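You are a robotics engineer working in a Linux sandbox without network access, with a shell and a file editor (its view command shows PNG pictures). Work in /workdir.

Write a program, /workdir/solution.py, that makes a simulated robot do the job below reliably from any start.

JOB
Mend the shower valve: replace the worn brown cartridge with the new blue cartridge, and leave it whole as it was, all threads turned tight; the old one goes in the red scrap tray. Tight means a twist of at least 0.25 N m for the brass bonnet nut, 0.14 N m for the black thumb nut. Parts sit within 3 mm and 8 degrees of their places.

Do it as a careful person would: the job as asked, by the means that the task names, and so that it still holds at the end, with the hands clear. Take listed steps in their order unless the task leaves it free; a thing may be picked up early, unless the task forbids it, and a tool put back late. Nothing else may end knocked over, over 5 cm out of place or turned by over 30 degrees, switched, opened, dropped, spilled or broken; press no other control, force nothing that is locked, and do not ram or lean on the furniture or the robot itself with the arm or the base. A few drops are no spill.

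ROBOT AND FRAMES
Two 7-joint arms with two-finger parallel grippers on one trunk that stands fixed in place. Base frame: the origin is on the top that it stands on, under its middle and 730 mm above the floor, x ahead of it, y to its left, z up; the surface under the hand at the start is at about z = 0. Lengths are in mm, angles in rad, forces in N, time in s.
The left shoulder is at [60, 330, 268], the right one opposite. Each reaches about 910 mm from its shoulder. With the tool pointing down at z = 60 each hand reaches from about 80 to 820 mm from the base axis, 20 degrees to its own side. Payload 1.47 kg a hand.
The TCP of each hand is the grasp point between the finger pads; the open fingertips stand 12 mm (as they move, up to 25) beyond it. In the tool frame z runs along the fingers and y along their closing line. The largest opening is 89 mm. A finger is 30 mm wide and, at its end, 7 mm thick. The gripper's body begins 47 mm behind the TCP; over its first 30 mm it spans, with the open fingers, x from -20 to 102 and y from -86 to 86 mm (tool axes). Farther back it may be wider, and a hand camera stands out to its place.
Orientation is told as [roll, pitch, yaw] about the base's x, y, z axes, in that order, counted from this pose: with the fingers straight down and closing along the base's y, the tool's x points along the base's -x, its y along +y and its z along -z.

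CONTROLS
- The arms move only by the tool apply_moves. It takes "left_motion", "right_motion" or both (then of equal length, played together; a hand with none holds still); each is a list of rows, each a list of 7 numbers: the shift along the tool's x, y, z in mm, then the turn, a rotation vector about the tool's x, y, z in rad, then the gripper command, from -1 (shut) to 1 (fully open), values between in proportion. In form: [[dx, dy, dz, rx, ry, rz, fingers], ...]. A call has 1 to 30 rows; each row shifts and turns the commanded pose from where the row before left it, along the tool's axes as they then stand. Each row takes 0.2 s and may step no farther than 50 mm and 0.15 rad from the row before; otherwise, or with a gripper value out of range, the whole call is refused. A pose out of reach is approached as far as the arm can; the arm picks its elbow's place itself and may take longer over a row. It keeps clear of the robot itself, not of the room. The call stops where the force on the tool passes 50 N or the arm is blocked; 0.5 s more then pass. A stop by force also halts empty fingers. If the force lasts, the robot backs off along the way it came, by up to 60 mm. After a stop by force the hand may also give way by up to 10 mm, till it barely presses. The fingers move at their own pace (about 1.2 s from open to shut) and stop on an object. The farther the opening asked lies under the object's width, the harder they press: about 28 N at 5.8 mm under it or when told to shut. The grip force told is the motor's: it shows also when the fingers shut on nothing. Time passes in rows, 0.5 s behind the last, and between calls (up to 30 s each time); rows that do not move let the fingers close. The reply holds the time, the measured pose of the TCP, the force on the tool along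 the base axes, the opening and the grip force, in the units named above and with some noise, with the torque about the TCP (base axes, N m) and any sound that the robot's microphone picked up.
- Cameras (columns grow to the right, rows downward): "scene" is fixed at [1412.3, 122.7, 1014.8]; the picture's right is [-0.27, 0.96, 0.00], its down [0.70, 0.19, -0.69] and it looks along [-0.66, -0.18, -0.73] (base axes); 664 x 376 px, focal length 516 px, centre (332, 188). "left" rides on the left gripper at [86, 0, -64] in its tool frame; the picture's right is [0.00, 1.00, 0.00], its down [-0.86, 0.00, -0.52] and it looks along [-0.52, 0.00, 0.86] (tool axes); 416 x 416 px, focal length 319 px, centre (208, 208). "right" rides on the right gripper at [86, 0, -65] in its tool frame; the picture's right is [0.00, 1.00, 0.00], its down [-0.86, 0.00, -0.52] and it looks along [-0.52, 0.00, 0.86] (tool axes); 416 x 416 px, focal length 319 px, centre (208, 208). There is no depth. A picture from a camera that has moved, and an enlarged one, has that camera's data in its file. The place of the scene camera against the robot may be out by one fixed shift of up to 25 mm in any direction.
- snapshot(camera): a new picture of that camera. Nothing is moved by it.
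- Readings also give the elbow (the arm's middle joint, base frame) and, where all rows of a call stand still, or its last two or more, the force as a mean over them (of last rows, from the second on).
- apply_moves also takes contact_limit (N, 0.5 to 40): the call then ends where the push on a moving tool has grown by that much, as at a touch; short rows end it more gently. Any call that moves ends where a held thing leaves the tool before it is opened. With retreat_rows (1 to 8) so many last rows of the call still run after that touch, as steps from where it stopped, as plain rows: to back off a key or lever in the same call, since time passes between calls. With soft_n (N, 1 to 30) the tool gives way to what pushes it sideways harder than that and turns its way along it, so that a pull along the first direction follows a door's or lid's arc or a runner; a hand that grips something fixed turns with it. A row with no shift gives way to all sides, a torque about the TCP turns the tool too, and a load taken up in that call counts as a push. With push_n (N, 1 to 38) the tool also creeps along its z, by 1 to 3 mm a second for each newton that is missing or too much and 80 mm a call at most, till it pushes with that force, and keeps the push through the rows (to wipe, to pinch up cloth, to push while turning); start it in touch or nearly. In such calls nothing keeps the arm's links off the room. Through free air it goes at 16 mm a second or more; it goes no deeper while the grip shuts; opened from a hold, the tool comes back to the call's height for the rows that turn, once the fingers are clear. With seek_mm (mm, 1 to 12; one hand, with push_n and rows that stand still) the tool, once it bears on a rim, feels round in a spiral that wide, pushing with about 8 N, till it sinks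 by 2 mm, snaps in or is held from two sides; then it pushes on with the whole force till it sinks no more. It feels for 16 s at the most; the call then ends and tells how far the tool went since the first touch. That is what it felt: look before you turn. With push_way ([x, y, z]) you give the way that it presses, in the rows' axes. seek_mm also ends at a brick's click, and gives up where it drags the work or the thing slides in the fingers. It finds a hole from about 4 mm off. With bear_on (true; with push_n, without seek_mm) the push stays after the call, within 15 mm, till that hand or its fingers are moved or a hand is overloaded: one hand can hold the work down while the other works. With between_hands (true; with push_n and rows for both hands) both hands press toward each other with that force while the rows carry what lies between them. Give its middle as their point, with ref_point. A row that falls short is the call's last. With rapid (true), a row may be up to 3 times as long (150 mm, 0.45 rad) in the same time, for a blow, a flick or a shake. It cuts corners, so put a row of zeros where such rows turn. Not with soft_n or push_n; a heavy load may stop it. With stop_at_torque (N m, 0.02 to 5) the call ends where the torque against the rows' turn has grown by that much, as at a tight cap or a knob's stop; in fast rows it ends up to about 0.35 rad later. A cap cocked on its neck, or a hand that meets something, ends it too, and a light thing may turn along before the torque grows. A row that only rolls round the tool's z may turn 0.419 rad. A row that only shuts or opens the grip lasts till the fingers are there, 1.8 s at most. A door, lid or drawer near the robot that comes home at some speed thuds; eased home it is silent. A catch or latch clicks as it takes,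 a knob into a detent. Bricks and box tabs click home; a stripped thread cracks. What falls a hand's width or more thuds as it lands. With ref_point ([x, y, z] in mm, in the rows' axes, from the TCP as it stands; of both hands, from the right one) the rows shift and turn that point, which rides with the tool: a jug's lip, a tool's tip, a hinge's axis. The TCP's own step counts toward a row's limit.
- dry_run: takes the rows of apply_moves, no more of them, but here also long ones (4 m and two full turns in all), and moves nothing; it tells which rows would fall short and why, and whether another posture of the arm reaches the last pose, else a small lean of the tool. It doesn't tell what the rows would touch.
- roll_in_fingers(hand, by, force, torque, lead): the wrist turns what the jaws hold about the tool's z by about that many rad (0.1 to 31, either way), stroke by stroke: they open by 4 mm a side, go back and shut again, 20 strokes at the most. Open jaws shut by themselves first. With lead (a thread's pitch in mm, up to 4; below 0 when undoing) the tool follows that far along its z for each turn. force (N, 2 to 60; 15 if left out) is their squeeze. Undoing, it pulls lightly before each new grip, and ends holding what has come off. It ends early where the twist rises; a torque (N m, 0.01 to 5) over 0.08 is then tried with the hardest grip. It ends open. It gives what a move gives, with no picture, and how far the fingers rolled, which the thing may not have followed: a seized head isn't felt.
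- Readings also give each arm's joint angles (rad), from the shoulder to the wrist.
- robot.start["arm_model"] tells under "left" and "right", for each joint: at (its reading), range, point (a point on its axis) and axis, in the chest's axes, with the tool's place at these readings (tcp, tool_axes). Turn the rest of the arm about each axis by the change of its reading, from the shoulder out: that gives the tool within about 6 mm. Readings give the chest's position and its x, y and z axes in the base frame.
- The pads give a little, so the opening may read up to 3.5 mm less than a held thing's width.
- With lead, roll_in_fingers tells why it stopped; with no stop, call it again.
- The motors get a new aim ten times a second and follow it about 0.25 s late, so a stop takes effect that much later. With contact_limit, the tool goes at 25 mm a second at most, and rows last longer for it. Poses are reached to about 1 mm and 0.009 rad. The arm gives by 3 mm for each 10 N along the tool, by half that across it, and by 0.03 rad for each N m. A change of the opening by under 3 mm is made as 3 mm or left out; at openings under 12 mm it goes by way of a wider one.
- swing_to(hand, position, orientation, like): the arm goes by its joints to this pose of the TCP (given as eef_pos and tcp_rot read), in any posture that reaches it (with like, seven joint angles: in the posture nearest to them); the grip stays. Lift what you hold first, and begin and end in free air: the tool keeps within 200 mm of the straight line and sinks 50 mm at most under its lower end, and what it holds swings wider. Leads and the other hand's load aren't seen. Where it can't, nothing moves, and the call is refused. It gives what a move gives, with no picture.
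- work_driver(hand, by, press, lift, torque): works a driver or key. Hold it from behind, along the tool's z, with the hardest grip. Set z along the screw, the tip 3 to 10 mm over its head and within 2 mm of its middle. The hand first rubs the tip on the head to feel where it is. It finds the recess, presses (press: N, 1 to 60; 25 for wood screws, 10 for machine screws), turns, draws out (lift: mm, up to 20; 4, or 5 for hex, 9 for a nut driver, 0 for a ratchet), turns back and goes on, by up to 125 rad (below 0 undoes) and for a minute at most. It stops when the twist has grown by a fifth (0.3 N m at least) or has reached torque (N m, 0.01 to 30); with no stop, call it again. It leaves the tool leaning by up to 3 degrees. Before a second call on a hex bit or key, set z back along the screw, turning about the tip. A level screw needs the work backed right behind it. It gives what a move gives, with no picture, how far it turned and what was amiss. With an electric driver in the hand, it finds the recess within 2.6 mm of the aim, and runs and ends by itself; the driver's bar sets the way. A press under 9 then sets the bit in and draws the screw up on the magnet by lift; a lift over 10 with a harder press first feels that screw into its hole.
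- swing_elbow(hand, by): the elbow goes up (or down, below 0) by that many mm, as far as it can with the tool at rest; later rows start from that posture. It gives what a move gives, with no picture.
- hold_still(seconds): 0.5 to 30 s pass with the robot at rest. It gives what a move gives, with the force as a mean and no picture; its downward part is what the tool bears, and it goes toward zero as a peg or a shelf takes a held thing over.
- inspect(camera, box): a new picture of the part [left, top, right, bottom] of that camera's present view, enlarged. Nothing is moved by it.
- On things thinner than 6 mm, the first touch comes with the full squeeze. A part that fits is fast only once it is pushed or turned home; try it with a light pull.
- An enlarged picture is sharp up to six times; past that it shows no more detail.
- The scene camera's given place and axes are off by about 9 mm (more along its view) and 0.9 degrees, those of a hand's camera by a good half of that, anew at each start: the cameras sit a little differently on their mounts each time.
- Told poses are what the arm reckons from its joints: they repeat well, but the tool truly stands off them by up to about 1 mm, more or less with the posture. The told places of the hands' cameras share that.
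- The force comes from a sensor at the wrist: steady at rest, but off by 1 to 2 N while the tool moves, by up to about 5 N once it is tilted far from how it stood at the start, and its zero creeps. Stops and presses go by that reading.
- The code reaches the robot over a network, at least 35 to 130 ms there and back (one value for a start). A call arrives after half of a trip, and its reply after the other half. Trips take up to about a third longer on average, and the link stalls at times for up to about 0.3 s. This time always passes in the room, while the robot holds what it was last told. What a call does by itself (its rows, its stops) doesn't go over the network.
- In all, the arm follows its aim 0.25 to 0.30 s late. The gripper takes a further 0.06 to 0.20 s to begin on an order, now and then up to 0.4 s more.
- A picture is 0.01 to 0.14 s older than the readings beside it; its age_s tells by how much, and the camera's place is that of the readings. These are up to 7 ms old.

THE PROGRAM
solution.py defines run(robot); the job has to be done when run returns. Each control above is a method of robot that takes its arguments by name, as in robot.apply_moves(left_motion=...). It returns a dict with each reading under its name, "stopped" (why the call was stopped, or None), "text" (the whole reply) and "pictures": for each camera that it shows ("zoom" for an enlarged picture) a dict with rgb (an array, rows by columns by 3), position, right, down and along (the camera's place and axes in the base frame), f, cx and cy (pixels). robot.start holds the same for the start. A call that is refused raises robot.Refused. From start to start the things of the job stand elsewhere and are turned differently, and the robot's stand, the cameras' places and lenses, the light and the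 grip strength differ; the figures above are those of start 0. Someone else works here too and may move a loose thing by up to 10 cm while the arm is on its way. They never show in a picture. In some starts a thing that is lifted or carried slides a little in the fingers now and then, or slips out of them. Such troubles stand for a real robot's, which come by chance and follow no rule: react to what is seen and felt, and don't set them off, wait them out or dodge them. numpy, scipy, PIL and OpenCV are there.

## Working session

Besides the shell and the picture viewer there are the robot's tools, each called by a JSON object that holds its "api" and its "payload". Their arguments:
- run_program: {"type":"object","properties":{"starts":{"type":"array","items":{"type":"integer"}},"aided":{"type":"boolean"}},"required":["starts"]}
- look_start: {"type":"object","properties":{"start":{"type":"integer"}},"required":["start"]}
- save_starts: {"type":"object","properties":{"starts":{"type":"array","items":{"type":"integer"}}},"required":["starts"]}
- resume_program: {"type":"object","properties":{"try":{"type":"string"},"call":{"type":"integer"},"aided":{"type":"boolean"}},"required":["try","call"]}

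Start 0 reads:
t: 0.0
left_eef_pos: [379.5, 95.7, 399.3]
left_tcp_rot: [0.0, 0.0, 0.0]
left_wrist_force: [-0.1, 0.0, 0.0]
left_moment: [0.0, -0.01, 0.0]
left_finger_gap: 88.8
left_finger_force: 0.0
left_joint angles: [0.834, -0.253, -0.168, 1.808, -0.042, 1.583, -2.47]
left_elbow: [51.0, 352.9, 565.0]
right_eef_pos: [353.8, -168.9, 347.0]
right_tcp_rot: [0.004, -0.002, -0.002]
right_wrist_force: [-0.1, 0.0, 0.0]
right_moment: [0.01, -0.01, 0.01]
right_finger_gap: 88.8
right_finger_force: 0.0
right_joint angles: [1.068, -0.545, -0.415, 2.152, -0.209, 1.494, -2.417]
right_elbow: [24.9, -436.9, 544.0]
chest position: [0.0, -0.1, 268.0]
chest axes: [[1.0, 0.0, 0.0], [0.0, 1.0, 0.0], [0.0, 0.0, 1.0]]
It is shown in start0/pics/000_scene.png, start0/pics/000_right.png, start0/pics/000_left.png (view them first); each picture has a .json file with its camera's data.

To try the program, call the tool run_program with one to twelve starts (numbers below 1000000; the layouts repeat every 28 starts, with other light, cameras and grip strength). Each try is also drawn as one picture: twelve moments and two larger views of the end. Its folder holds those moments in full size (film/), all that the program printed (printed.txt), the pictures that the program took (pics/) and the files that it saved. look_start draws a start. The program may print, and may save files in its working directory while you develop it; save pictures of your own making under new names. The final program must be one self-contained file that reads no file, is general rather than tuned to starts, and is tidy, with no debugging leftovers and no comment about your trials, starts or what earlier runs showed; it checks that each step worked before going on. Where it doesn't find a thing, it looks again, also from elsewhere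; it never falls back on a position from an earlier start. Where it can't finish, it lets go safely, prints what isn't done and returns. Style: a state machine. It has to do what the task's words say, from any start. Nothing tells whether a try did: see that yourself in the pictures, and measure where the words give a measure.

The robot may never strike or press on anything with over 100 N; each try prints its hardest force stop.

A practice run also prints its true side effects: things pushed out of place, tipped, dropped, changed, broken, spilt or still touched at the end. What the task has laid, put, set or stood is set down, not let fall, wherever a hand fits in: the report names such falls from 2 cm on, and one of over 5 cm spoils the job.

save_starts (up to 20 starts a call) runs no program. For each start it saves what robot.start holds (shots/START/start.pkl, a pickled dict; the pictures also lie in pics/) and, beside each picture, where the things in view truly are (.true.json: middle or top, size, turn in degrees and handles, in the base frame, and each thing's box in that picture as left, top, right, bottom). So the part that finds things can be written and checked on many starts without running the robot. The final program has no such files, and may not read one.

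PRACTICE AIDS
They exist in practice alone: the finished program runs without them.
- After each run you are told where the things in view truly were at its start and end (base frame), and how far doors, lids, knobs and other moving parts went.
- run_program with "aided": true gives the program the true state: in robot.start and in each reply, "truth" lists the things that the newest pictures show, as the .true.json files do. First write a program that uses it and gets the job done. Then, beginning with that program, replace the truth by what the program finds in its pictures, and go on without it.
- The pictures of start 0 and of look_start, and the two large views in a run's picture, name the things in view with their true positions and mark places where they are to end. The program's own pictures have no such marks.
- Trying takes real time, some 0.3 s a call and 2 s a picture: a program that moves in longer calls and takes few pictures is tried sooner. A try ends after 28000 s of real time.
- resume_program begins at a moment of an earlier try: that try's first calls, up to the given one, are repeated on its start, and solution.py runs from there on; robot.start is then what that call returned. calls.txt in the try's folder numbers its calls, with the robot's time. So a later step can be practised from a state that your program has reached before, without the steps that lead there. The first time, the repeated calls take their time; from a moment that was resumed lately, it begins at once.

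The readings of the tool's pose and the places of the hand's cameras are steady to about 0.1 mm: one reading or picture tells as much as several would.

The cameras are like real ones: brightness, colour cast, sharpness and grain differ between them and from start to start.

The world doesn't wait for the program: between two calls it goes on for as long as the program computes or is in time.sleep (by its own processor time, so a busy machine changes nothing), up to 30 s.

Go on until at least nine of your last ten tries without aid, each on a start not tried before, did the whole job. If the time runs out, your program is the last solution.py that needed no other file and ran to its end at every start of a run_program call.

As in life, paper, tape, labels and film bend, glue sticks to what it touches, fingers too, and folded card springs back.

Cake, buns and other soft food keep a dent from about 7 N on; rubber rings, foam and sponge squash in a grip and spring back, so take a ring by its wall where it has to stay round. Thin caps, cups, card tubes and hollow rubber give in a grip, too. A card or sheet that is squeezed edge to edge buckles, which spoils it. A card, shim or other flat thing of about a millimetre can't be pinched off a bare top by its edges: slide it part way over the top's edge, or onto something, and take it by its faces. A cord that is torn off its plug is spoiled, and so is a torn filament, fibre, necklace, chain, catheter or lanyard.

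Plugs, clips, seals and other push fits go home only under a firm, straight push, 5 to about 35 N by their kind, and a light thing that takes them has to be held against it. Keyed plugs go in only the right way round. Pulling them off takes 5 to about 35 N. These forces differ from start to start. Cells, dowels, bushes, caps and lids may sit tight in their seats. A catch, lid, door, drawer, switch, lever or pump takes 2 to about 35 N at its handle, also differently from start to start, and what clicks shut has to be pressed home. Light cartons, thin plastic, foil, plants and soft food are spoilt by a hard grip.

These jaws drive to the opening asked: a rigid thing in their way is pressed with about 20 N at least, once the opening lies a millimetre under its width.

```bash
cd /workdir; ls -laR . | head -50; cat start0/pics/*.json; python3 -V; nproc; free -g
```

```text
.:
total 16
drwxr-xr-x  4 agent agent 4096 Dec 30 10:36 .
drwxr-xr-x 22 root  root  4096 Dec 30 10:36 ..
drwxr-xr-x  2 agent agent 4096 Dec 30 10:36 pics
drwxr-xr-x  3 agent agent 4096 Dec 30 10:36 start0

./pics:
total 8
drwxr-xr-x 2 agent agent 4096 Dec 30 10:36 .
drwxr-xr-x 4 agent agent 4096 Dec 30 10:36 ..

./start0:
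total 12
drwxr-xr-x 3 agent agent 4096 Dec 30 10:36 .
drwxr-xr-x 4 agent agent 4096 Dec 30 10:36 ..
drwxr-xr-x 2 agent agent 4096 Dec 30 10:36 pics

./start0/pics:
total 872
drwxr-xr-x 2 agent agent   4096 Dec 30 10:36 .
drwxr-xr-x 3 agent agent   4096 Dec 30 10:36 ..
-rw-r--r-- 1 agent agent    191 Jan  1  1970 000_left.json
-rw-r--r-- 1 agent agent 257853 Jan  1  1970 000_left.png
-rw-r--r-- 1 agent agent    193 Jan  1  1970 000_right.json
-rw-r--r-- 1 agent agent 242454 Jan  1  1970 000_right.png
-rw-r--r-- 1 agent agent    196 Jan  1  1970 000_scene.json
-rw-r--r-- 1 agent agent 367062 Jan  1  1970 000_scene.png
{"position": [294.3, 95.7, 463.1], "right": [0.0007, 1.0, 0.0017], "down": [0.8563, -0.0015, 0.5165], "along": [0.5165, 0.0011, -0.8563], "f": 319.2, "cx": 208.0, "cy": 208.0, "age_s": 0.052}{"position": [267.0, -167.9, 410.7], "right": [0.0028, 1.0, 0.0038], "down": [0.8561, -0.0044, 0.5169], "along": [0.5169, 0.0019, -0.8561], "f": 319.2, "cx": 208.0, "cy": 208.0, "age_s": 0.029}{"position": [1412.3, 122.7, 1014.8], "right": [-0.2651, 0.9642, 0.0], "down": [0.7015, 0.1929, -0.686], "along": [-0.6615, -0.1819, -0.7276], "f": 516.5, "cx": 332.0, "cy": 188.0, "age_s": 0.049}Python 3.13.15
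2
               total        used        free      shared  buff/cache   available
Mem:               3           0           3           0           0           3
Swap:              0           0           0
```

View /workdir/start0/pics/000_scene.png

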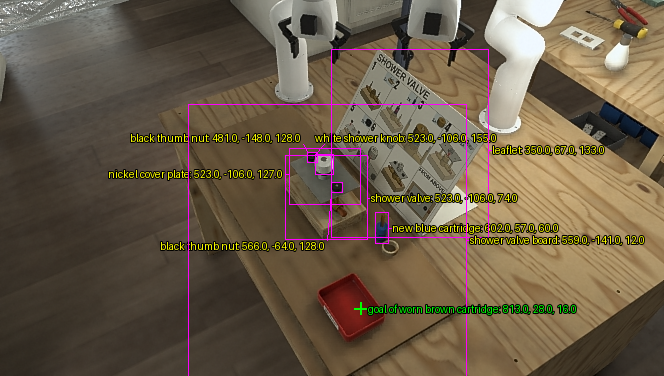

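View /workdir/start0/pics/000_right.png

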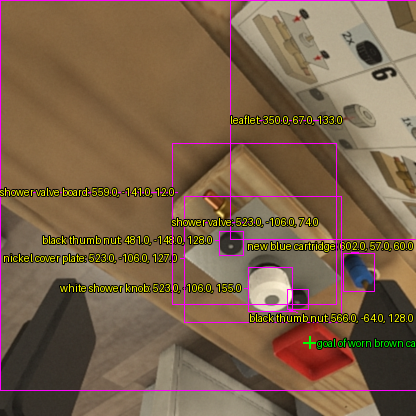

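View /workdir/start0/pics/000_left.png

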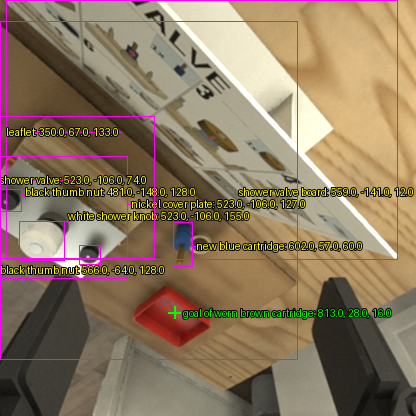

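{"api": "save_starts", "payload": {"starts": [0,1,2,3,4,5,6,7,8,9,10,11,12,13,14,15,16,17,18,19]}}

```text
shots/0: start.pkl, pics/000_scene.true.json, pics/000_right.true.json, pics/000_left.true.json
shots/1: start.pkl, pics/000_scene.true.json, pics/000_right.true.json, pics/000_left.true.json
shots/2: start.pkl, pics/000_scene.true.json, pics/000_right.true.json, pics/000_left.true.json
shots/3: start.pkl, pics/000_scene.true.json, pics/000_right.true.json, pics/000_left.true.json
shots/4: start.pkl, pics/000_scene.true.json, pics/000_right.true.json, pics/000_left.true.json
shots/5: start.pkl, pics/000_scene.true.json, pics/000_right.true.json, pics/000_left.true.json
shots/6: start.pkl, pics/000_scene.true.json, pics/000_right.true.json, pics/000_left.true.json
shots/7: start.pkl, pics/000_scene.true.json, pics/000_right.true.json, pics/000_left.true.json
shots/8: start.pkl, pics/000_scene.true.json, pics/000_right.true.json, pics/000_left.true.json
shots/9: start.pkl, pics/000_scene.true.json, pics/000_right.true.json, pics/000_left.true.json
shots/10: start.pkl, pics/000_scene.true.json, pics/000_right.true.json, pics/000_left.true.json
shots/11: start.pkl, pics/000_scene.true.json, pics/000_right.true.json, pics/000_left.true.json
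shots/12: start.pkl, pics/000_scene.true.json, pics/000_right.true.json, pics/000_left.true.json
shots/13: start.pkl, pics/000_scene.true.json, pics/000_right.true.json, pics/000_left.true.json
shots/14: start.pkl, pics/000_scene.true.json, pics/000_right.true.json, pics/000_left.true.json
shots/15: start.pkl, pics/000_scene.true.json, pics/000_right.true.json, pics/000_left.true.json
shots/16: start.pkl, pics/000_scene.true.json, pics/000_right.true.json, pics/000_left.true.json
shots/17: start.pkl, pics/000_scene.true.json, pics/000_right.true.json, pics/000_left.true.json
shots/18: start.pkl, pics/000_scene.true.json, pics/000_right.true.json, pics/000_left.true.json
shots/19: start.pkl, pics/000_scene.true.json, pics/000_right.true.json, pics/000_left.true.json
```

```bash
cd /workdir; ls -R shots/0; cat shots/0/pics/000_scene.true.json; python3 -c "
import pickle
s=pickle.load(open('shots/0/start.pkl','rb'))
for k,v in s.items():
    if k=='pictures':
        for c,p in v.items(): print(c,{a:(b if a!='rgb' else b.shape) for a,b in p.items()})
    else: print(k,repr(v))
"
```

```text
shots/0:
pics
start.pkl

shots/0/pics:
000_left.json
000_left.png
000_left.true.json
000_right.json
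000_right.png
000_right.true.json
000_scene.json
000_scene.png
000_scene.true.json
{"time_s": 0.0, "things": [{"name": "new blue cartridge", "centre": [602.0, 57.0, 60.0], "size": [28.0, 28.0, 95.0], "yaw": 79.0, "tilt": 0, "foot_top_z": [12.0, 107.0], "box": [375, 212, 388, 243]}, {"name": "white shower knob", "centre": [523.0, -106.0, 155.0], "size": [44.0, 44.0, 33.0], "yaw": 45.0, "tilt": 0, "foot_top_z": [139.0, 172.0], "box": [315, 154, 333, 174]}, {"name": "nickel cover plate", "centre": [523.0, -106.0, 127.0], "size": [160.0, 110.0, 17.0], "yaw": 45.0, "tilt": 0, "foot_top_z": [118.0, 135.0], "box": [289, 148, 360, 204]}, {"name": "black thumb nut", "centre": [481.0, -148.0, 128.0], "size": [25.0, 25.0, 14.0], "yaw": 45.0, "tilt": 0, "foot_top_z": [121.0, 135.0], "box": [307, 152, 317, 162]}, {"name": "black thumb nut", "centre": [566.0, -64.0, 128.0], "size": [25.0, 25.0, 14.0], "yaw": 45.0, "tilt": 0, "foot_top_z": [121.0, 135.0], "box": [331, 182, 342, 192]}, {"name": "red scrap tray", "top": [813.0, 28.0, 16.0], "size": [120.0, 90.0], "yaw": 45.0}, {"name": "leaflet", "centre": [350.0, 67.0, 133.0], "size": [420.0, 193.0, 265.0], "yaw": 46.0, "tilt": 0, "foot_top_z": [0.0, 265.0], "box": [331, 49, 488, 237]}, {"name": "shower valve", "centre": [523.0, -106.0, 74.0], "size": [200.0, 130.0, 124.0], "yaw": 45.0, "tilt": 0, "foot_top_z": [12.0, 136.0], "box": [285, 155, 367, 239]}, {"name": "shower valve board", "centre": [559.0, -141.0, 12.0], "size": [840.0, 340.0, 24.0], "yaw": 45.0, "tilt": 0, "foot_top_z": [0.0, 24.0], "box": [188, 104, 466, 376]}]}stopped None
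text 't: 0.0\nleft_eef_pos: [379.5, 95.7, 399.3]\nleft_tcp_rot: [0.0, 0.0, 0.0]\nleft_wrist_force: [-0.1, 0.0, 0.0]\nleft_moment: [0.0, -0.01, 0.0]\nleft_finger_gap: 88.8\nleft_finger_force: 0.0\nleft_joint angles: [0.834, -0.253, -0.168, 1.808, -0.042, 1.583, -2.47]\nleft_elbow: [51.0, 352.9, 565.0]\nright_eef_pos: [353.8, -168.9, 347.0]\nright_tcp_rot: [0.004, -0.002, -0.002]\nright_wrist_force: [-0.1, 0.0, 0.0]\nright_moment: [0.01, -0.01, 0.01]\nright_finger_gap: 88.8\nright_finger_force: 0.0\nright_joint angles: [1.068, -0.545, -0.415, 2.152, -0.209, 1.494, -2.417]\nright_elbow: [24.9, -436.9, 544.0]\nchest position: [0.0, -0.1, 268.0]\nchest axes: [[1.0, 0.0, 0.0], [0.0, 1.0, 0.0], [0.0, 0.0, 1.0]]'
t 0.0
left_eef_pos [379.5, 95.7, 399.3]
left_tcp_rot [0.0, 0.0, 0.0]
left_wrist_force [-0.1, 0.0, 0.0]
left_moment [0.0, -0.01, 0.0]
left_finger_gap 88.8
left_finger_force 0.0
left_joint angles [0.834, -0.253, -0.168, 1.808, -0.042, 1.583, -2.47]
left_elbow [51.0, 352.9, 565.0]
right_eef_pos [353.8, -168.9, 347.0]
right_tcp_rot [0.004, -0.002, -0.002]
right_wrist_force [-0.1, 0.0, 0.0]
right_moment [0.01, -0.01, 0.01]
right_finger_gap 88.8
right_finger_force 0.0
right_joint angles [1.068, -0.545, -0.415, 2.152, -0.209, 1.494, -2.417]
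right_elbow [24.9, -436.9, 544.0]
chest position [0.0, -0.1, 268.0]
chest axes [[1.0, 0.0, 0.0], [0.0, 1.0, 0.0], [0.0, 0.0, 1.0]]
scene {'position': array([1412.3,  122.7, 1014.8]), 'right': array([-0.2651,  0.9642,  0.    ]), 'down': array([ 0.7015,  0.1929, -0.686 ]), 'along': array([-0.6615, -0.1819, -0.7276]), 'f': 516.5, 'cx': 332.0, 'cy': 188.0, 'age_s': 0.049, 'rgb': (376, 664, 3)}
right {'position': array([ 267. , -167.9,  410.7]), 'right': array([0.0028, 1.    , 0.0038]), 'down': array([ 0.8561, -0.0044,  0.5169]), 'along': array([ 0.5169,  0.0019, -0.8561]), 'f': 319.2, 'cx': 208.0, 'cy': 208.0, 'age_s': 0.029, 'rgb': (416, 416, 3)}
left {'position': array([294.3,  95.7, 463.1]), 'right': array([7.0e-04, 1.0e+00, 1.7e-03]), 'down': array([ 0.8563, -0.0015,  0.5165]), 'along': array([ 0.5165,  0.0011, -0.8563]), 'f': 319.2, 'cx': 208.0, 'cy': 208.0, 'age_s': 0.052, 'rgb': (416, 416, 3)}
arm_model {'left': {'at': [0.83497, -0.2536, -0.1672, 1.80851, -0.04259, 1.58284, -2.46877], 'range': [[-3.05433, 3.05433], [-2.02458, 2.05949], [-3.05433, 3.05433], [-0.05236, 3.15905], [-3.05433, 3.05433], [-1.65806, 3.10669], [-3.05433, 3.05433]], 'point': [[60.0, 330.0, 0.0], [60.0, 330.0, 0.0], [10.7, 384.5, 283.7], [50.8, 353.2, 296.7], [320.0, 143.0, 378.3], [320.0, 143.0, 378.3], [379.5, 95.7, 281.3]], 'axis': [[0.0, 0.0, -1.0], [0.7413, 0.6712, 0.0], [0.1684, -0.1859, -0.968], [0.6228, 0.7813, -0.0418], [-0.7823, 0.6228, -0.0124], [0.6229, 0.7823, 0.0009], [-0.0008, -0.0005, 1.0]], 'slides': [False, False, False, False, False, False, False], 'tcp': [379.6, 95.8, 131.5], 'tool_axes': [[-1.0, -0.0003, -0.0008], [-0.0003, 1.0, 0.0005], [0.0008, 0.0005, -1.0]]}, 'right': {'at': [1.06727, -0.54437, -0.41556, 2.15251, -0.20996, 1.49383, -2.41728], 'range': [[-3.05433, 3.05433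], [-2.02458, 2.05949], [-3.05433, 3.05433], [-0.05236, 3.15905], [-3.05433, 3.05433], [-1.65806, 3.10669], [-3.05433, 3.05433]], 'point': [[60.0, -330.0, 0.0], [60.0, -330.0, 0.0], [-13.2, -462.9, 250.7], [25.2, -437.2, 275.6], [296.4, -219.8, 325.7], [296.4, -219.8, 325.7], [353.5, -169.3, 228.9]], 'axis': [[0.0, 0.0, 1.0], [-0.8759, 0.4824, 0.0], [-0.2499, -0.4536, 0.8554], [-0.6348, 0.7439, 0.2091], [0.7482, 0.6593, -0.0742], [-0.6611, 0.7503, 0.0013], [0.0012, 0.0027, -1.0]], 'slides': [False, False, False, False, False, False, False], 'tcp': [353.7, -168.9, 79.1], 'tool_axes': [[-1.0, 0.0021, -0.0012], [0.0021, 1.0, 0.0027], [0.0012, 0.0027, -1.0]]}}
```

{"api": "save_starts", "payload": {"starts": [20,21,22,23,24,25,26,27]}}

```text
shots/20: start.pkl, pics/000_scene.true.json, pics/000_right.true.json, pics/000_left.true.json
shots/21: start.pkl, pics/000_scene.true.json, pics/000_right.true.json, pics/000_left.true.json
shots/22: start.pkl, pics/000_scene.true.json, pics/000_right.true.json, pics/000_left.true.json
shots/23: start.pkl, pics/000_scene.true.json, pics/000_right.true.json, pics/000_left.true.json
shots/24: start.pkl, pics/000_scene.true.json, pics/000_right.true.json, pics/000_left.true.json
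shots/25: start.pkl, pics/000_scene.true.json, pics/000_right.true.json, pics/000_left.true.json
shots/26: start.pkl, pics/000_scene.true.json, pics/000_right.true.json, pics/000_left.true.json
shots/27: start.pkl, pics/000_scene.true.json, pics/000_right.true.json, pics/000_left.true.json
```

```bash
cd /workdir; mkdir -p tools out; cat > tools/mont0.py <<'E'
import pickle,json,numpy as np,cv2
ims=[]
for i in range(28):
    s=pickle.load(open(f'shots/{i}/start.pkl','rb'))
    im=s['pictures']['scene']['rgb'].copy()
    cv2.putText(im,str(i),(5,25),0,0.9,(255,255,0),2)
    ims.append(im)
    T={}
    for c in ('scene','left','right'):
        for t in json.load(open(f'shots/{i}/pics/000_{c}.true.json'))['things']:
            T.setdefault(t['name'],t)
    def g(n):
        t=T.get(n)
        if not t: return None
        return [int(v) for v in t.get('centre',t.get('top'))], int(t['yaw'])
    print(i,'valve',g('shower valve'),'cart',g('new blue cartridge'),'tray',g('red scrap tray'),'leaf',g('leaflet'),'board',g('shower valve board'), [n for n in T if n not in('shower valve','new blue cartridge','red scrap tray','leaflet','shower valve board','white shower knob','nickel cover plate','black thumb nut')], s['left_eef_pos'],s['right_eef_pos'], s['chest position'], s['pictures']['scene']['position'])
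for k in range(0,28,9):
    b=ims[k:k+9]
    while len(b)<9:b.append(np.zeros_like(ims[0]))
    m=np.vstack([np.hstack(b[j:j+3]) for j in (0,3,6)])
    cv2.imwrite(f'out/m{k}.png',m[:,:,::-1])
E
python3 tools/mont0.py
```

```text
0 valve ([523, -106, 74], 45) cart ([602, 57, 60], 79) tray ([813, 28, 16], 45) leaf ([350, 67, 133], 46) board ([559, -141, 12], 45) [] [379.5, 95.7, 399.3] [353.8, -168.9, 347.0] [0.0, -0.1, 268.0] [1412.3  122.7 1014.8]
1 valve ([523, -106, 74], 45) cart ([605, 111, 60], 90) tray ([813, 28, 16], 45) leaf ([326, 86, 133], 44) board ([559, -141, 12], 45) [] [365.4, 140.6, 342.8] [355.5, -163.2, 325.3] [-0.0, -0.1, 268.0] [1195.5   23.1  759. ]
2 valve ([523, -106, 74], 45) cart ([462, -19, 60], -159) tray ([708, 125, 16], 133) leaf ([342, 78, 133], 45) board ([559, -141, 12], 45) [] [380.3, 90.3, 372.9] [458.2, -203.0, 299.7] [-0.1, 0.1, 268.0] [1119.7  122.7  728.9]
3 valve ([453, 35, 74], 45) cart ([519, 232, 60], 153) tray ([623, 272, 16], -58) leaf ([227, 259, 133], 50) board ([488, 0, 12], 45) [] [392.1, 244.8, 316.1] [549.9, -330.3, 316.4] [0.1, -0.0, 268.0] [1172.2  220.6  698.6]
4 valve ([382, 35, 74], 45) cart ([462, 204, 60], -68) tray ([672, 170, 16], 45) leaf ([245, 177, 162], 73) board None [] [451.8, 362.8, 310.2] [549.5, -330.1, 310.5] [0.0, 0.0, 267.9] [1299.2  575.1  958.3]
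5 valve ([523, -106, 74], 45) cart ([592, 84, 60], -175) tray ([709, 27, 16], -21) leaf ([337, 84, 133], 46) board ([559, -141, 12], 45) [] [366.7, 137.7, 377.0] [338.8, -196.8, 377.7] [-0.0, 0.0, 267.9] [ 560.9 -739.5  574.7]
6 valve ([594, -106, 74], 45) cart ([650, 97, 60], 46) tray ([884, 28, 16], 45) leaf ([400, 93, 133], 47) board None [] [376.3, 108.1, 343.9] [328.2, -627.3, 334.0] [0.1, -0.1, 267.9] [1262.8  188.8  686.5]
7 valve ([523, -106, 74], 45) cart ([593, 118, 60], 57) tray ([813, 28, 16], 45) leaf ([340, 77, 133], 45) board ([559, -141, 12], 45) [] [380.9, 91.4, 294.6] [458.4, -243.1, 303.2] [0.1, 0.1, 268.0] [1176.8  127.9  756.6]
8 valve ([594, -106, 74], 45) cart ([557, 95, 33], -152) tray ([884, 28, 16], 45) leaf ([393, 93, 133], 45) board ([629, -141, 12], 45) [] [369.9, 129.5, 357.0] [401.2, -229.7, 293.9] [0.0, 0.1, 267.9] [1319.3  158.2  657.1]
9 valve ([594, -106, 74], 45) cart ([650, 70, 60], -47) tray ([884, 28, 16], 45) leaf ([383, 108, 133], 41) board None ['brass bonnet nut'] [372.5, 120.4, 311.6] [330.4, -209.8, 360.3] [-0.1, -0.0, 268.2] [1263.9 -117.9  762. ]
10 valve ([594, -106, 74], 45) cart ([622, 161, 33], -130) tray ([884, 28, 16], 45) leaf ([394, 90, 133], 46) board ([629, -141, 12], 45) [] [376.3, 108.3, 397.3] [353.3, -168.9, 341.1] [0.2, 0.0, 267.9] [1392.6  -70.5  598.2]
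11 valve ([523, -106, 74], 45) cart ([566, 63, 60], -51) tray ([813, 28, 16], 45) leaf ([349, 71, 133], 47) board ([559, -141, 12], 45) [] [368.0, 132.2, 316.1] [395.3, -241.3, 310.9] [0.0, -0.1, 268.0] [1217.5  177.5  687.2]
12 valve ([523, -106, 74], 45) cart ([583, 45, 60], 25) tray ([813, 28, 16], 45) leaf ([328, 91, 133], 44) board ([559, -141, 12], 45) [] [384.7, 73.0, 308.8] [348.0, -179.4, 350.9] [0.0, 0.1, 268.0] [1513.    76.2  935. ]
13 valve ([523, -35, 74], 45) cart ([561, 228, 41], -30) tray ([813, 99, 16], 45) leaf ([345, 149, 133], 45) board None [] [341.7, 191.4, 350.7] [433.9, -330.0, 357.1] [0.0, 0.0, 268.2] [1204.3  160.2  730.8]
14 valve ([523, -106, 74], 45) cart ([523, 33, 60], 147) tray ([813, 28, 16], 45) leaf ([340, 77, 133], 45) board ([559, -141, 12], 45) ['brass bonnet nut'] [364.7, 142.8, 318.7] [377.1, -268.6, 339.6] [0.1, 0.0, 268.0] [ 849.1 -159.9  985.8]
15 valve ([523, -106, 74], 45) cart ([561, 97, 60], -95) tray ([813, 28, 16], 45) leaf ([340, 77, 133], 45) board ([559, -141, 12], 45) [] [378.5, 98.2, 347.9] [349.2, -177.3, 345.3] [-0.0, -0.0, 268.0] [ 255.2 -650.6  604.9]
16 valve ([488, -71, 74], 45) cart ([500, 101, 60], 81) tray ([778, 64, 16], 45) leaf ([307, 122, 133], 46) board ([523, -106, 12], 45) [] [426.7, 179.2, 292.9] [433.7, -330.1, 292.2] [-0.1, 0.0, 268.0] [1496.9  157.4  864. ]
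17 valve ([594, -106, 74], 45) cart ([571, 33, 60], -11) tray ([884, 28, 16], 45) leaf ([388, 94, 133], 43) board ([629, -141, 12], 45) [] [381.4, 87.9, 353.4] [354.6, -165.8, 348.3] [0.0, 0.0, 268.1] [1596.9  263.3  821.5]
18 valve ([523, -106, 74], 45) cart ([615, 116, 60], 51) tray ([813, 28, 16], 45) leaf ([348, 71, 133], 44) board ([559, -141, 12], 45) [] [374.3, 114.2, 331.8] [355.7, -165.6, 383.4] [0.0, -0.0, 267.9] [ 277.9 -644.7  623.6]
19 valve ([382, 35, 74], 45) cart ([369, 164, 60], 53) tray ([561, 151, 16], -31) leaf ([194, 221, 133], 46) board ([417, 0, 12], 45) [] [452.3, 292.1, 327.4] [433.7, -329.0, 327.0] [0.1, -0.0, 268.1] [1012.6   22.9  726. ]
20 valve ([594, -106, 74], 45) cart ([660, 82, 60], -136) tray ([884, 28, 16], 45) leaf ([378, 105, 133], 43) board ([629, -141, 12], 45) ['brass bonnet nut'] [365.7, 140.0, 358.4] [337.4, -198.5, 341.6] [0.0, -0.0, 267.9] [1545.2  -67.5  985.1]
21 valve ([488, -71, 74], 45) cart ([455, 49, 60], -126) tray ([778, 64, 16], 45) leaf ([305, 112, 133], 45) board ([523, -106, 12], 45) [] [380.0, 94.3, 310.7] [433.8, -330.1, 311.0] [0.0, 0.0, 268.1] [1497.    86.1  874.9]
22 valve ([523, -106, 74], 45) cart ([449, -23, 60], -35) tray ([813, 28, 16], 45) leaf ([347, 75, 133], 46) board ([559, -141, 12], 45) [] [369.8, 126.2, 382.4] [398.8, -235.8, 305.1] [-0.1, -0.2, 268.0] [1541.2  177.4  852.7]
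23 valve ([523, -106, 74], 45) cart ([473, -19, 60], -70) tray ([694, 158, 16], 79) leaf ([340, 77, 133], 45) board ([559, -141, 12], 45) [] [383.2, 80.6, 400.3] [359.5, -154.0, 325.4] [-0.1, 0.0, 268.0] [ 317.4 -933.   806.5]
24 valve ([594, -106, 74], 45) cart ([517, -28, 60], 89) tray ([884, 28, 16], 45) leaf ([405, 83, 133], 49) board ([629, -141, 12], 45) ['brass bonnet nut'] [367.4, 135.3, 305.2] [349.6, -177.3, 340.5] [-0.0, 0.2, 268.0] [1628.1  150.7  867.3]
25 valve ([523, -106, 74], 45) cart ([585, 105, 60], 99) tray ([813, 28, 16], 45) leaf ([335, 82, 133], 39) board ([559, -141, 12], 45) [] [375.1, 113.6, 393.9] [394.6, -242.7, 342.8] [-0.1, 0.1, 268.0] [ 466.6 -750.4  601. ]
26 valve ([523, -106, 74], 45) cart ([459, 55, 40], 153) tray ([813, 28, 16], 45) leaf ([340, 77, 133], 45) board ([559, -141, 12], 45) ['brass bonnet nut'] [370.1, 127.9, 301.7] [417.9, -198.7, 298.8] [-0.1, -0.1, 268.1] [1210.9  183.7  689.9]
27 valve ([523, -106, 74], 45) cart ([595, 94, 60], 88) tray ([813, 28, 16], 45) leaf ([337, 85, 133], 41) board ([559, -141, 12], 45) [] [376.6, 108.1, 348.0] [335.7, -201.0, 375.3] [0.0, -0.0, 267.9] [1184.4 -124.8  756.6]
```

View /workdir/out/m0.png

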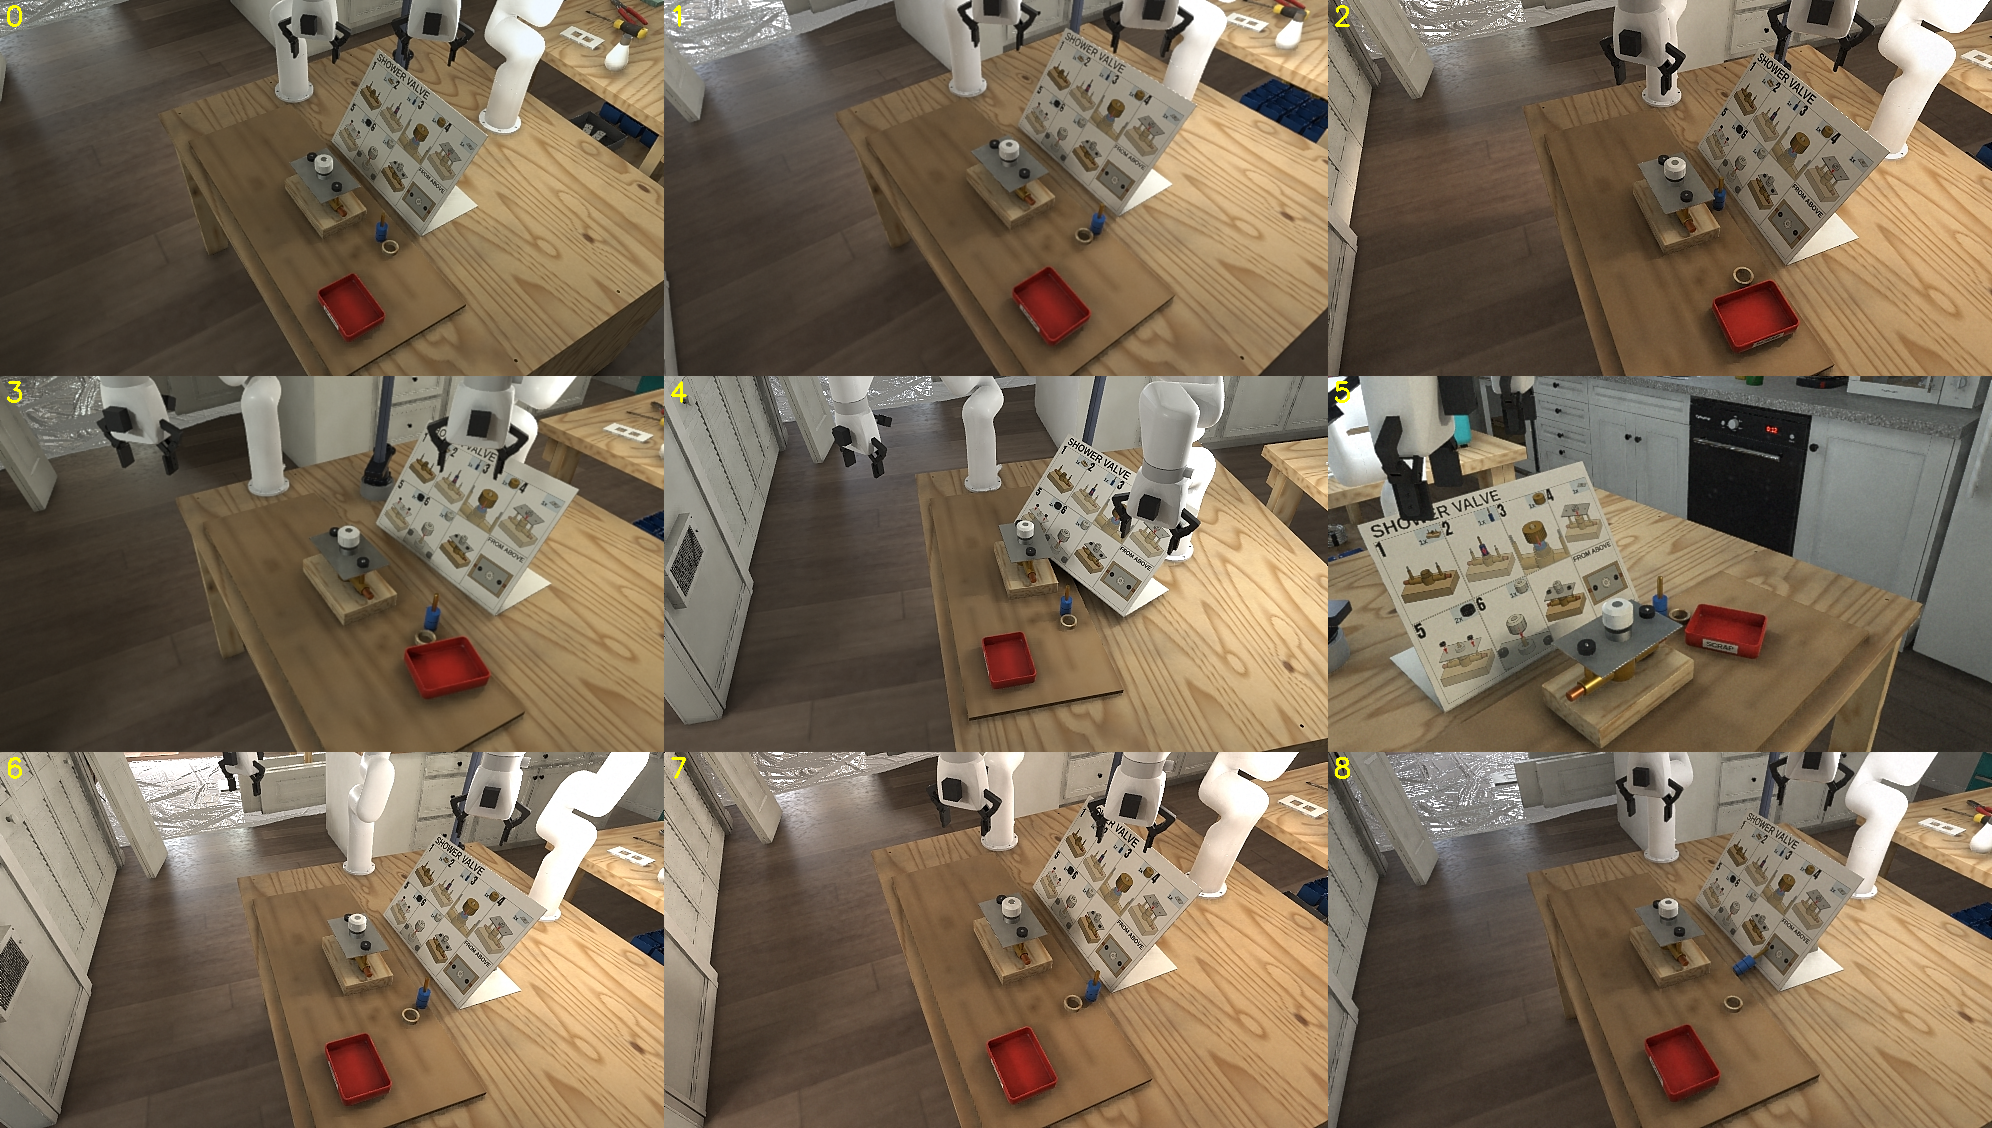

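```bash
cd /workdir; python3 - <<'E'
import json,pickle,cv2,numpy as np
for i in (8,10,13,26,9,4):
    for c in ('scene','left','right'):
        for t in json.load(open(f'shots/{i}/pics/000_{c}.true.json'))['things']:
            if c=='scene' and ('cartridge' in t['name'] or 'bonnet' in t['name'] or 'leaf' in t['name']): print(i,t)
ims=[]
for i in (8,10,13,26,4,22):
    s=pickle.load(open(f'shots/{i}/start.pkl','rb'))
    row=[]
    for c in ('scene',):
        T=[t for t in json.load(open(f'shots/{i}/pics/000_{c}.true.json'))['things'] if 'blue' in t['name']][0]
        b=T['box'];cx,cy=(b[0]+b[2])//2,(b[1]+b[3])//2
        im=s['pictures'][c]['rgb'][max(cy-60,0):cy+60,cx-60:cx+60]
        ims.append(cv2.resize(im,(420,420),interpolation=cv2.INTER_CUBIC))
cv2.imwrite('out/a.png',np.vstack([np.hstack(ims[:3]),np.hstack(ims[3:])])[:,:,::-1])
E
```

```text
8 {'name': 'new blue cartridge', 'centre': [557.0, 95.0, 33.0], 'size': [28.0, 28.0, 95.0], 'yaw': -152.0, 'tilt': 63, 'foot_top_z': [-6.0, 72.0], 'box': [405, 195, 441, 224]}
8 {'name': 'leaflet', 'centre': [393.0, 93.0, 133.0], 'size': [420.0, 193.0, 265.0], 'yaw': 45.0, 'tilt': 0, 'foot_top_z': [0.0, 265.0], 'box': [368, 57, 536, 240]}
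10 {'name': 'new blue cartridge', 'centre': [622.0, 161.0, 33.0], 'size': [28.0, 28.0, 95.0], 'yaw': -130.0, 'tilt': 63, 'foot_top_z': [-3.0, 69.0], 'box': [423, 214, 453, 248]}
10 {'name': 'leaflet', 'centre': [394.0, 90.0, 133.0], 'size': [420.0, 193.0, 265.0], 'yaw': 46.0, 'tilt': 0, 'foot_top_z': [0.0, 265.0], 'box': [329, 77, 499, 237]}
13 {'name': 'new blue cartridge', 'centre': [561.0, 228.0, 41.0], 'size': [28.0, 28.0, 95.0], 'yaw': -30.0, 'tilt': 48, 'foot_top_z': [-3.0, 84.0], 'box': [417, 212, 452, 246]}
13 {'name': 'leaflet', 'centre': [345.0, 149.0, 133.0], 'size': [420.0, 193.0, 265.0], 'yaw': 45.0, 'tilt': 0, 'foot_top_z': [0.0, 265.0], 'box': [344, 48, 517, 239]}
26 {'name': 'new blue cartridge', 'centre': [459.0, 55.0, 40.0], 'size': [28.0, 28.0, 95.0], 'yaw': 153.0, 'tilt': 50, 'foot_top_z': [-3.0, 83.0], 'box': [397, 184, 432, 215]}
26 {'name': 'brass bonnet nut', 'centre': [523.0, -106.0, 101.0], 'size': [50.0, 50.0, 26.0], 'yaw': 45.0, 'tilt': 0, 'foot_top_z': [88.0, 114.0]}
26 {'name': 'leaflet', 'centre': [340.0, 77.0, 133.0], 'size': [420.0, 193.0, 265.0], 'yaw': 45.0, 'tilt': 0, 'foot_top_z': [0.0, 265.0], 'box': [371, 57, 540, 251]}
9 {'name': 'new blue cartridge', 'centre': [650.0, 70.0, 60.0], 'size': [28.0, 28.0, 95.0], 'yaw': -47.0, 'tilt': 0, 'foot_top_z': [12.0, 107.0], 'box': [404, 197, 418, 228]}
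9 {'name': 'brass bonnet nut', 'centre': [594.0, -106.0, 101.0], 'size': [50.0, 50.0, 26.0], 'yaw': 45.0, 'tilt': 0, 'foot_top_z': [88.0, 114.0]}
9 {'name': 'leaflet', 'centre': [383.0, 108.0, 133.0], 'size': [420.0, 193.0, 265.0], 'yaw': 41.0, 'tilt': 0, 'foot_top_z': [0.0, 265.0], 'box': [342, 48, 509, 213]}
4 {'name': 'new blue cartridge', 'centre': [462.0, 204.0, 60.0], 'size': [28.0, 28.0, 95.0], 'yaw': -68.0, 'tilt': 0, 'foot_top_z': [12.0, 107.0], 'box': [396, 209, 408, 240]}
4 {'name': 'leaflet', 'centre': [245.0, 177.0, 162.0], 'size': [420.0, 193.0, 265.0], 'yaw': 73.0, 'tilt': 10, 'foot_top_z': [0.0, 324.0], 'box': [350, 58, 535, 241]}
```

View /workdir/out/a.png

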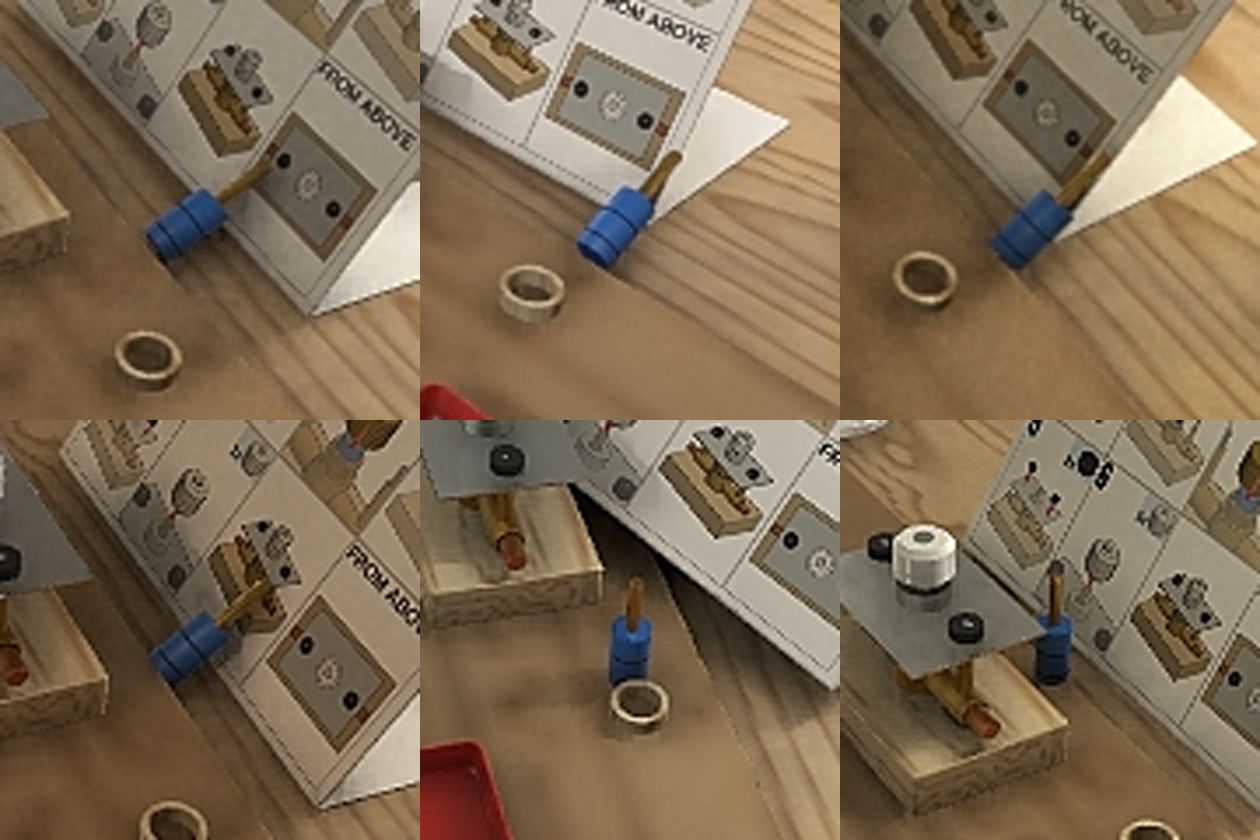

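```bash
cd /workdir; cat > tools/lib.py <<'E'
import numpy as np, cv2, pickle, json
from scipy.spatial.transform import Rotation as Rot
np.set_printoptions(precision=2,suppress=True,linewidth=200)
R0=np.diag([-1.,1.,-1.])
def Rof(rpy): return Rot.from_euler('xyz',rpy).as_matrix()@R0
def rpyof(R): return Rot.from_matrix(R@R0).as_euler('xyz')
def Rz(a): return Rot.from_euler('z',a).as_matrix()
def Rdown(yaw): return Rz(yaw)@R0
def g_of(gap): return float(np.clip(gap/89*2-1,-1,1))
class Bot:
    def __init__(s,robot):
        s.r=robot; s.last=robot.start; s.g={h:g_of(robot.start[h+'_finger_gap']) if robot.start[h+'_finger_force']<5 else -1 for h in('left','right')}; s.n=0
    def pose(s,h): return np.array(s.last[h+'_eef_pos'],float),Rof(s.last[h+'_tcp_rot'])
    def show(s,h,tag=''):
        l=s.last
        ex=[x for x in l['text'].split('\n') if not x.startswith(('left_','right_','chest','t:'))]
        print(tag,'t',l['t'],l[h+'_eef_pos'],l[h+'_tcp_rot'],'F',l[h+'_wrist_force'],'M',l[h+'_moment'],'gap',l[h+'_finger_gap'],l[h+'_finger_force'],'j7',l[h+'_joint angles'][6],'stop',l['stopped'],ex)
    def rows(s,h,p,R,step=40,astep=0.14,g=None):
        p0,Rc=s.pose(h)
        if p is None:p=p0
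        if R is None:R=Rc
        rv=Rot.from_matrix(Rc.T@R).as_rotvec()
        n=int(max(1,np.ceil(np.linalg.norm(p-p0)/step),np.ceil(np.linalg.norm(rv)/astep)))
        out=[];d=(np.array(p)-p0)/n
        for i in range(n):
            out.append([*map(float,Rc.T@d),*map(float,rv/n),s.g[h]]);Rc=Rc@Rot.from_rotvec(rv/n).as_matrix()
        return out
    def do(s,h,rows,tag='',**k):
        for i in range(0,len(rows),30):
            s.last=s.r.apply_moves(**{h+'_motion':rows[i:i+30]},**k)
            if s.last['stopped']:break
        s.show(h,tag); return s.last
    def go(s,h,p=None,R=None,step=40,astep=.14,gap=None,tag='go',**k):
        if gap is not None:s.g[h]=g_of(gap)
        return s.do(h,s.rows(h,p,R,step,astep),tag,**k)
    def rel(s,h,d,**k): return s.go(h,s.pose(h)[0]+np.array(d,float),**k)
    def grip(s,h,gap):
        s.g[h]=g_of(gap); return s.do(h,[[0,0,0,0,0,0,s.g[h]]],'grip')
    def call(s,name,h,**k):
        s.last=getattr(s.r,name)(hand=h,**k); s.show(h,name); return s.last
    def still(s,h,t=0.5):
        s.last=s.r.hold_still(seconds=t); s.show(h,'still')
    def save(s,p,name,rep=None):
        cv2.imwrite(name+'.png',p['rgb'][:,:,::-1]); q=dict(p); 
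        q['state']={k:v for k,v in (rep or s.last).items() if k!='pictures'}
        pickle.dump(q,open(name+'.pkl','wb')); return p
    def snap(s,c,name):
        r=s.r.snapshot(camera=c); return s.save(r['pictures'][c],name,r)
    def zoom(s,c,box,name):
        r=s.r.inspect(camera=c,box=[int(b) for b in box]); return s.save(r['pictures']['zoom'],name,r)
    def campic(s,h):
        p,R=s.pose(h)
        return dict(position=p+R@[86,0,-64.5],right=R@[0,1,0],down=R@[-.856,0,-.517],along=R@[-.517,0,.856],f=319,cx=208,cy=208)
    def zoomat(s,c,P,half,name):
        cam=s.campic(c) if c!='scene' else s.r.start['pictures']['scene']
        u,v=proj(cam,P); d=np.dot(np.array(P)-cam['position'],cam['along']); r=half*cam['f']/d
        W,H=(416,416) if c!='scene' else (664,376)
        u=np.clip(u,r,W-r);v=np.clip(v,r,H-r)
        return s.zoom(c,[u-r,v-r,u+r,v+r],name)
    def truth(s,name=None):
        for t in s.last.get('truth',[]) :
            if name is None or name in t['name']: print('   ',{k:v for k,v in t.items() if k!='box'})
def proj(c,P):
    d=np.asarray(P,float)-c['position']; z=d@c['along']
    return np.stack([c['cx']+c['f']*(d@c['right'])/z,c['cy']+c['f']*(d@c['down'])/z],-1)
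def ray(c,uv):
    uv=np.asarray(uv,float)
    return np.asarray(c['along'])+((uv[...,0:1]-c['cx'])*c['right']+(uv[...,1:2]-c['cy'])*c['down'])/c['f']
def onz(c,uv,z):
    d=ray(c,uv); return c['position']+d*((z-c['position'][2])/d[...,2:3])
E
cat > tools/mk.sh <<'E'
#!/bin/bash
# usage: mk.sh < body
cat /workdir/tools/lib.py - > /workdir/solution.py
E
chmod +x tools/mk.sh
tools/mk.sh <<'E'
def run(robot):
    b=Bot(robot)
    print(robot.start.keys(), [a for a in dir(robot) if not a.startswith('_')])
    print(robot.start.get('truth'))
    b.zoom('scene',[0,80,290,340],'leaf')
    b.zoom('scene',[0,130,150,240],'leaf1')
    b.zoom('scene',[120,100,270,210],'leaf2')
    b.zoom('scene',[30,220,180,330],'leaf3')
    b.zoom('scene',[150,180,300,290],'leaf4')
    V=np.array([523.4,-106.1,0])
    r=b.go('right',V+[0,0,250],Rdown(0))
    print(r.keys(), r['pictures'].keys()); print(r['text'])
    b.snap('right','top')
    b.zoomat('right',V+[0,0,160],40,'knob')
    b.zoomat('scene',V+[0,0,100],110,'valve')
    b.go('right',[592,84,330],Rdown(0))
    b.go('right',[592,84,190],Rdown(0))
    b.snap('right','cart')
    b.zoomat('right',[592,84,60],55,'cartz')
    b.zoomat('scene',[592,84,60],55,'carts')
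E
```

```text
(no output)
```

{"api": "run_program", "payload": {"starts": [5], "aided": true}}

```text
start 5: the program ran to its end; ended at 7 s after 14 calls; force stops 0; side effects: none; picture: runs/003_start5/film.png
truly, at the start (base frame, mm): new blue cartridge middle [592.0, 84.0, 60.0], turned -175.0 degrees; white shower knob middle [523.0, -106.0, 155.0], turned 45.0 degrees; nickel cover plate middle [523.0, -106.0, 127.0], turned 45.0 degrees; black thumb nut middle [481.0, -148.0, 128.0], turned 45.0 degrees; black thumb nut middle [566.0, -64.0, 128.0], turned 45.0 degrees; red scrap tray top [709.0, 27.0, 16.0], turned -21.0 degrees; leaflet middle [337.0, 84.0, 133.0], turned 46.0 degrees; shower valve middle [523.0, -106.0, 74.0], turned 45.0 degrees; shower valve board middle [559.0, -141.0, 12.0], turned 45.0 degrees
truly, at the end (base frame, mm): new blue cartridge middle [592.0, 84.0, 60.0], turned -175.0 degrees; white shower knob middle [523.0, -106.0, 155.0], turned 45.0 degrees; nickel cover plate middle [523.0, -106.0, 127.0], turned 45.0 degrees; black thumb nut middle [481.0, -148.0, 128.0], turned 45.0 degrees; black thumb nut middle [566.0, -64.0, 128.0], turned 45.0 degrees; red scrap tray top [709.0, 27.0, 16.0], turned -21.0 degrees; red scrap tray middle [709.0, 27.0, 27.0], turned -21.0 degrees; shower valve middle [523.0, -106.0, 74.0], turned 45.0 degrees; leaflet middle [337.0, 84.0, 133.0], turned 46.0 degrees; shower valve board middle [559.0, -141.0, 12.0], turned 45.0 degrees
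'yaw': 45.0, 'tilt': 0, 'foot_top_z': [121.0, 135.0]}, {'name': 'red scrap tray', 'top': [709.0, 27.0, 16.0], 'size': [120.0, 90.0], 'yaw': -21.0}, {'name': 'leaflet', 'centre': [337.0, 84.0, 133.0], 'size': [420.0, 193.0, 265.0], 'yaw': 46.0, 'tilt': 0, 'foot_top_z': [0.0, 265.0]}, {'name': 'shower valve', 'centre': [523.0, -106.0, 74.0], 'size': [200.0, 130.0, 124.0], 'yaw': 45.0, 'tilt': 0, 'foot_top_z': [12.0, 136.0]}, {'name': 'shower valve board', 'centre': [559.0, -141.0, 12.0], 'size': [840.0, 340.0, 24.0], 'yaw': 45.0, 'tilt': 0, 'foot_top_z': [0.0, 24.0]}]
go t 2.3 [523.8, -106.6, 249.8] [-0.002, 0.001, -0.002] F [0.0, -0.5, 0.0] M [0.07, -0.01, 0.0] gap 88.7 0.1 j7 -2.772 stop None ["right joints allow a turn about the tool's z of: [6.283, -0.175]"]
dict_keys(['stopped', 'text', 't', 'left_eef_pos', 'left_tcp_rot', 'left_wrist_force', 'left_moment', 'left_finger_gap', 'left_finger_force', 'left_joint angles', 'left_elbow', 'right_eef_pos', 'right_tcp_rot', 'right_wrist_force', 'right_moment', 'right_finger_gap', 'right_finger_force', 'right_joint angles', 'right_elbow', "right joints allow a turn about the tool's z of", 'chest position', 'chest axes', 'truth', 'pictures']) dict_keys([])
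t: 2.3
left_eef_pos: [366.7, 137.7, 377.0]
left_tcp_rot: [0.0, -0.002, 0.0]
left_wrist_force: [0.0, 0.0, 0.1]
left_moment: [0.0, -0.01, -0.01]
left_finger_gap: 88.7
left_finger_force: 0.2
left_joint angles: [0.775, -0.386, -0.166, 1.988, -0.063, 1.532, -2.519]
left_elbow: [22.0, 380.0, 559.0]
right_eef_pos: [523.8, -106.6, 249.8]
right_tcp_rot: [-0.002, 0.001, -0.002]
right_wrist_force: [0.0, -0.5, 0.0]
right_moment: [0.07, -0.01, 0.0]
right_finger_gap: 88.7
right_finger_force: 0.1
right_joint angles: [1.051, 0.171, -0.649, 1.808, 0.11, 1.201, -2.772]
right_elbow: [133.1, -267.0, 550.1]
right joints allow a turn about the tool's z of: [6.283, -0.175]
chest position: [-0.0, 0.0, 267.9]
chest axes: [[1.0, 0.0001, 0.0], [-0.0001, 1.0, 0.0], [0.0, 0.0, 1.0]]
go t 4.5 [582.3, 60.8, 320.1] [0.004, -0.002, 0.003] F [0.3, -0.3, -0.3] M [0.04, 0.05, 0.0] gap 88.7 0.2 j7 -2.594 stop None ['right hand out of reach, approached as far as the arm can: row 6 (row 6: the arm is stretched; short by 28.0 mm and 0.0 rad)', "right joints allow a turn about the tool's z of: [5.585, -0.524]"]
go t 6.7 [592.5, 83.1, 191.0] [0.002, 0.004, 0.004] F [0.5, -0.1, -0.1] M [0.0, 0.07, -0.01] gap 88.7 0.0 j7 -2.602 stop None ["right joints allow a turn about the tool's z of: [4.363, -0.524]"]
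```

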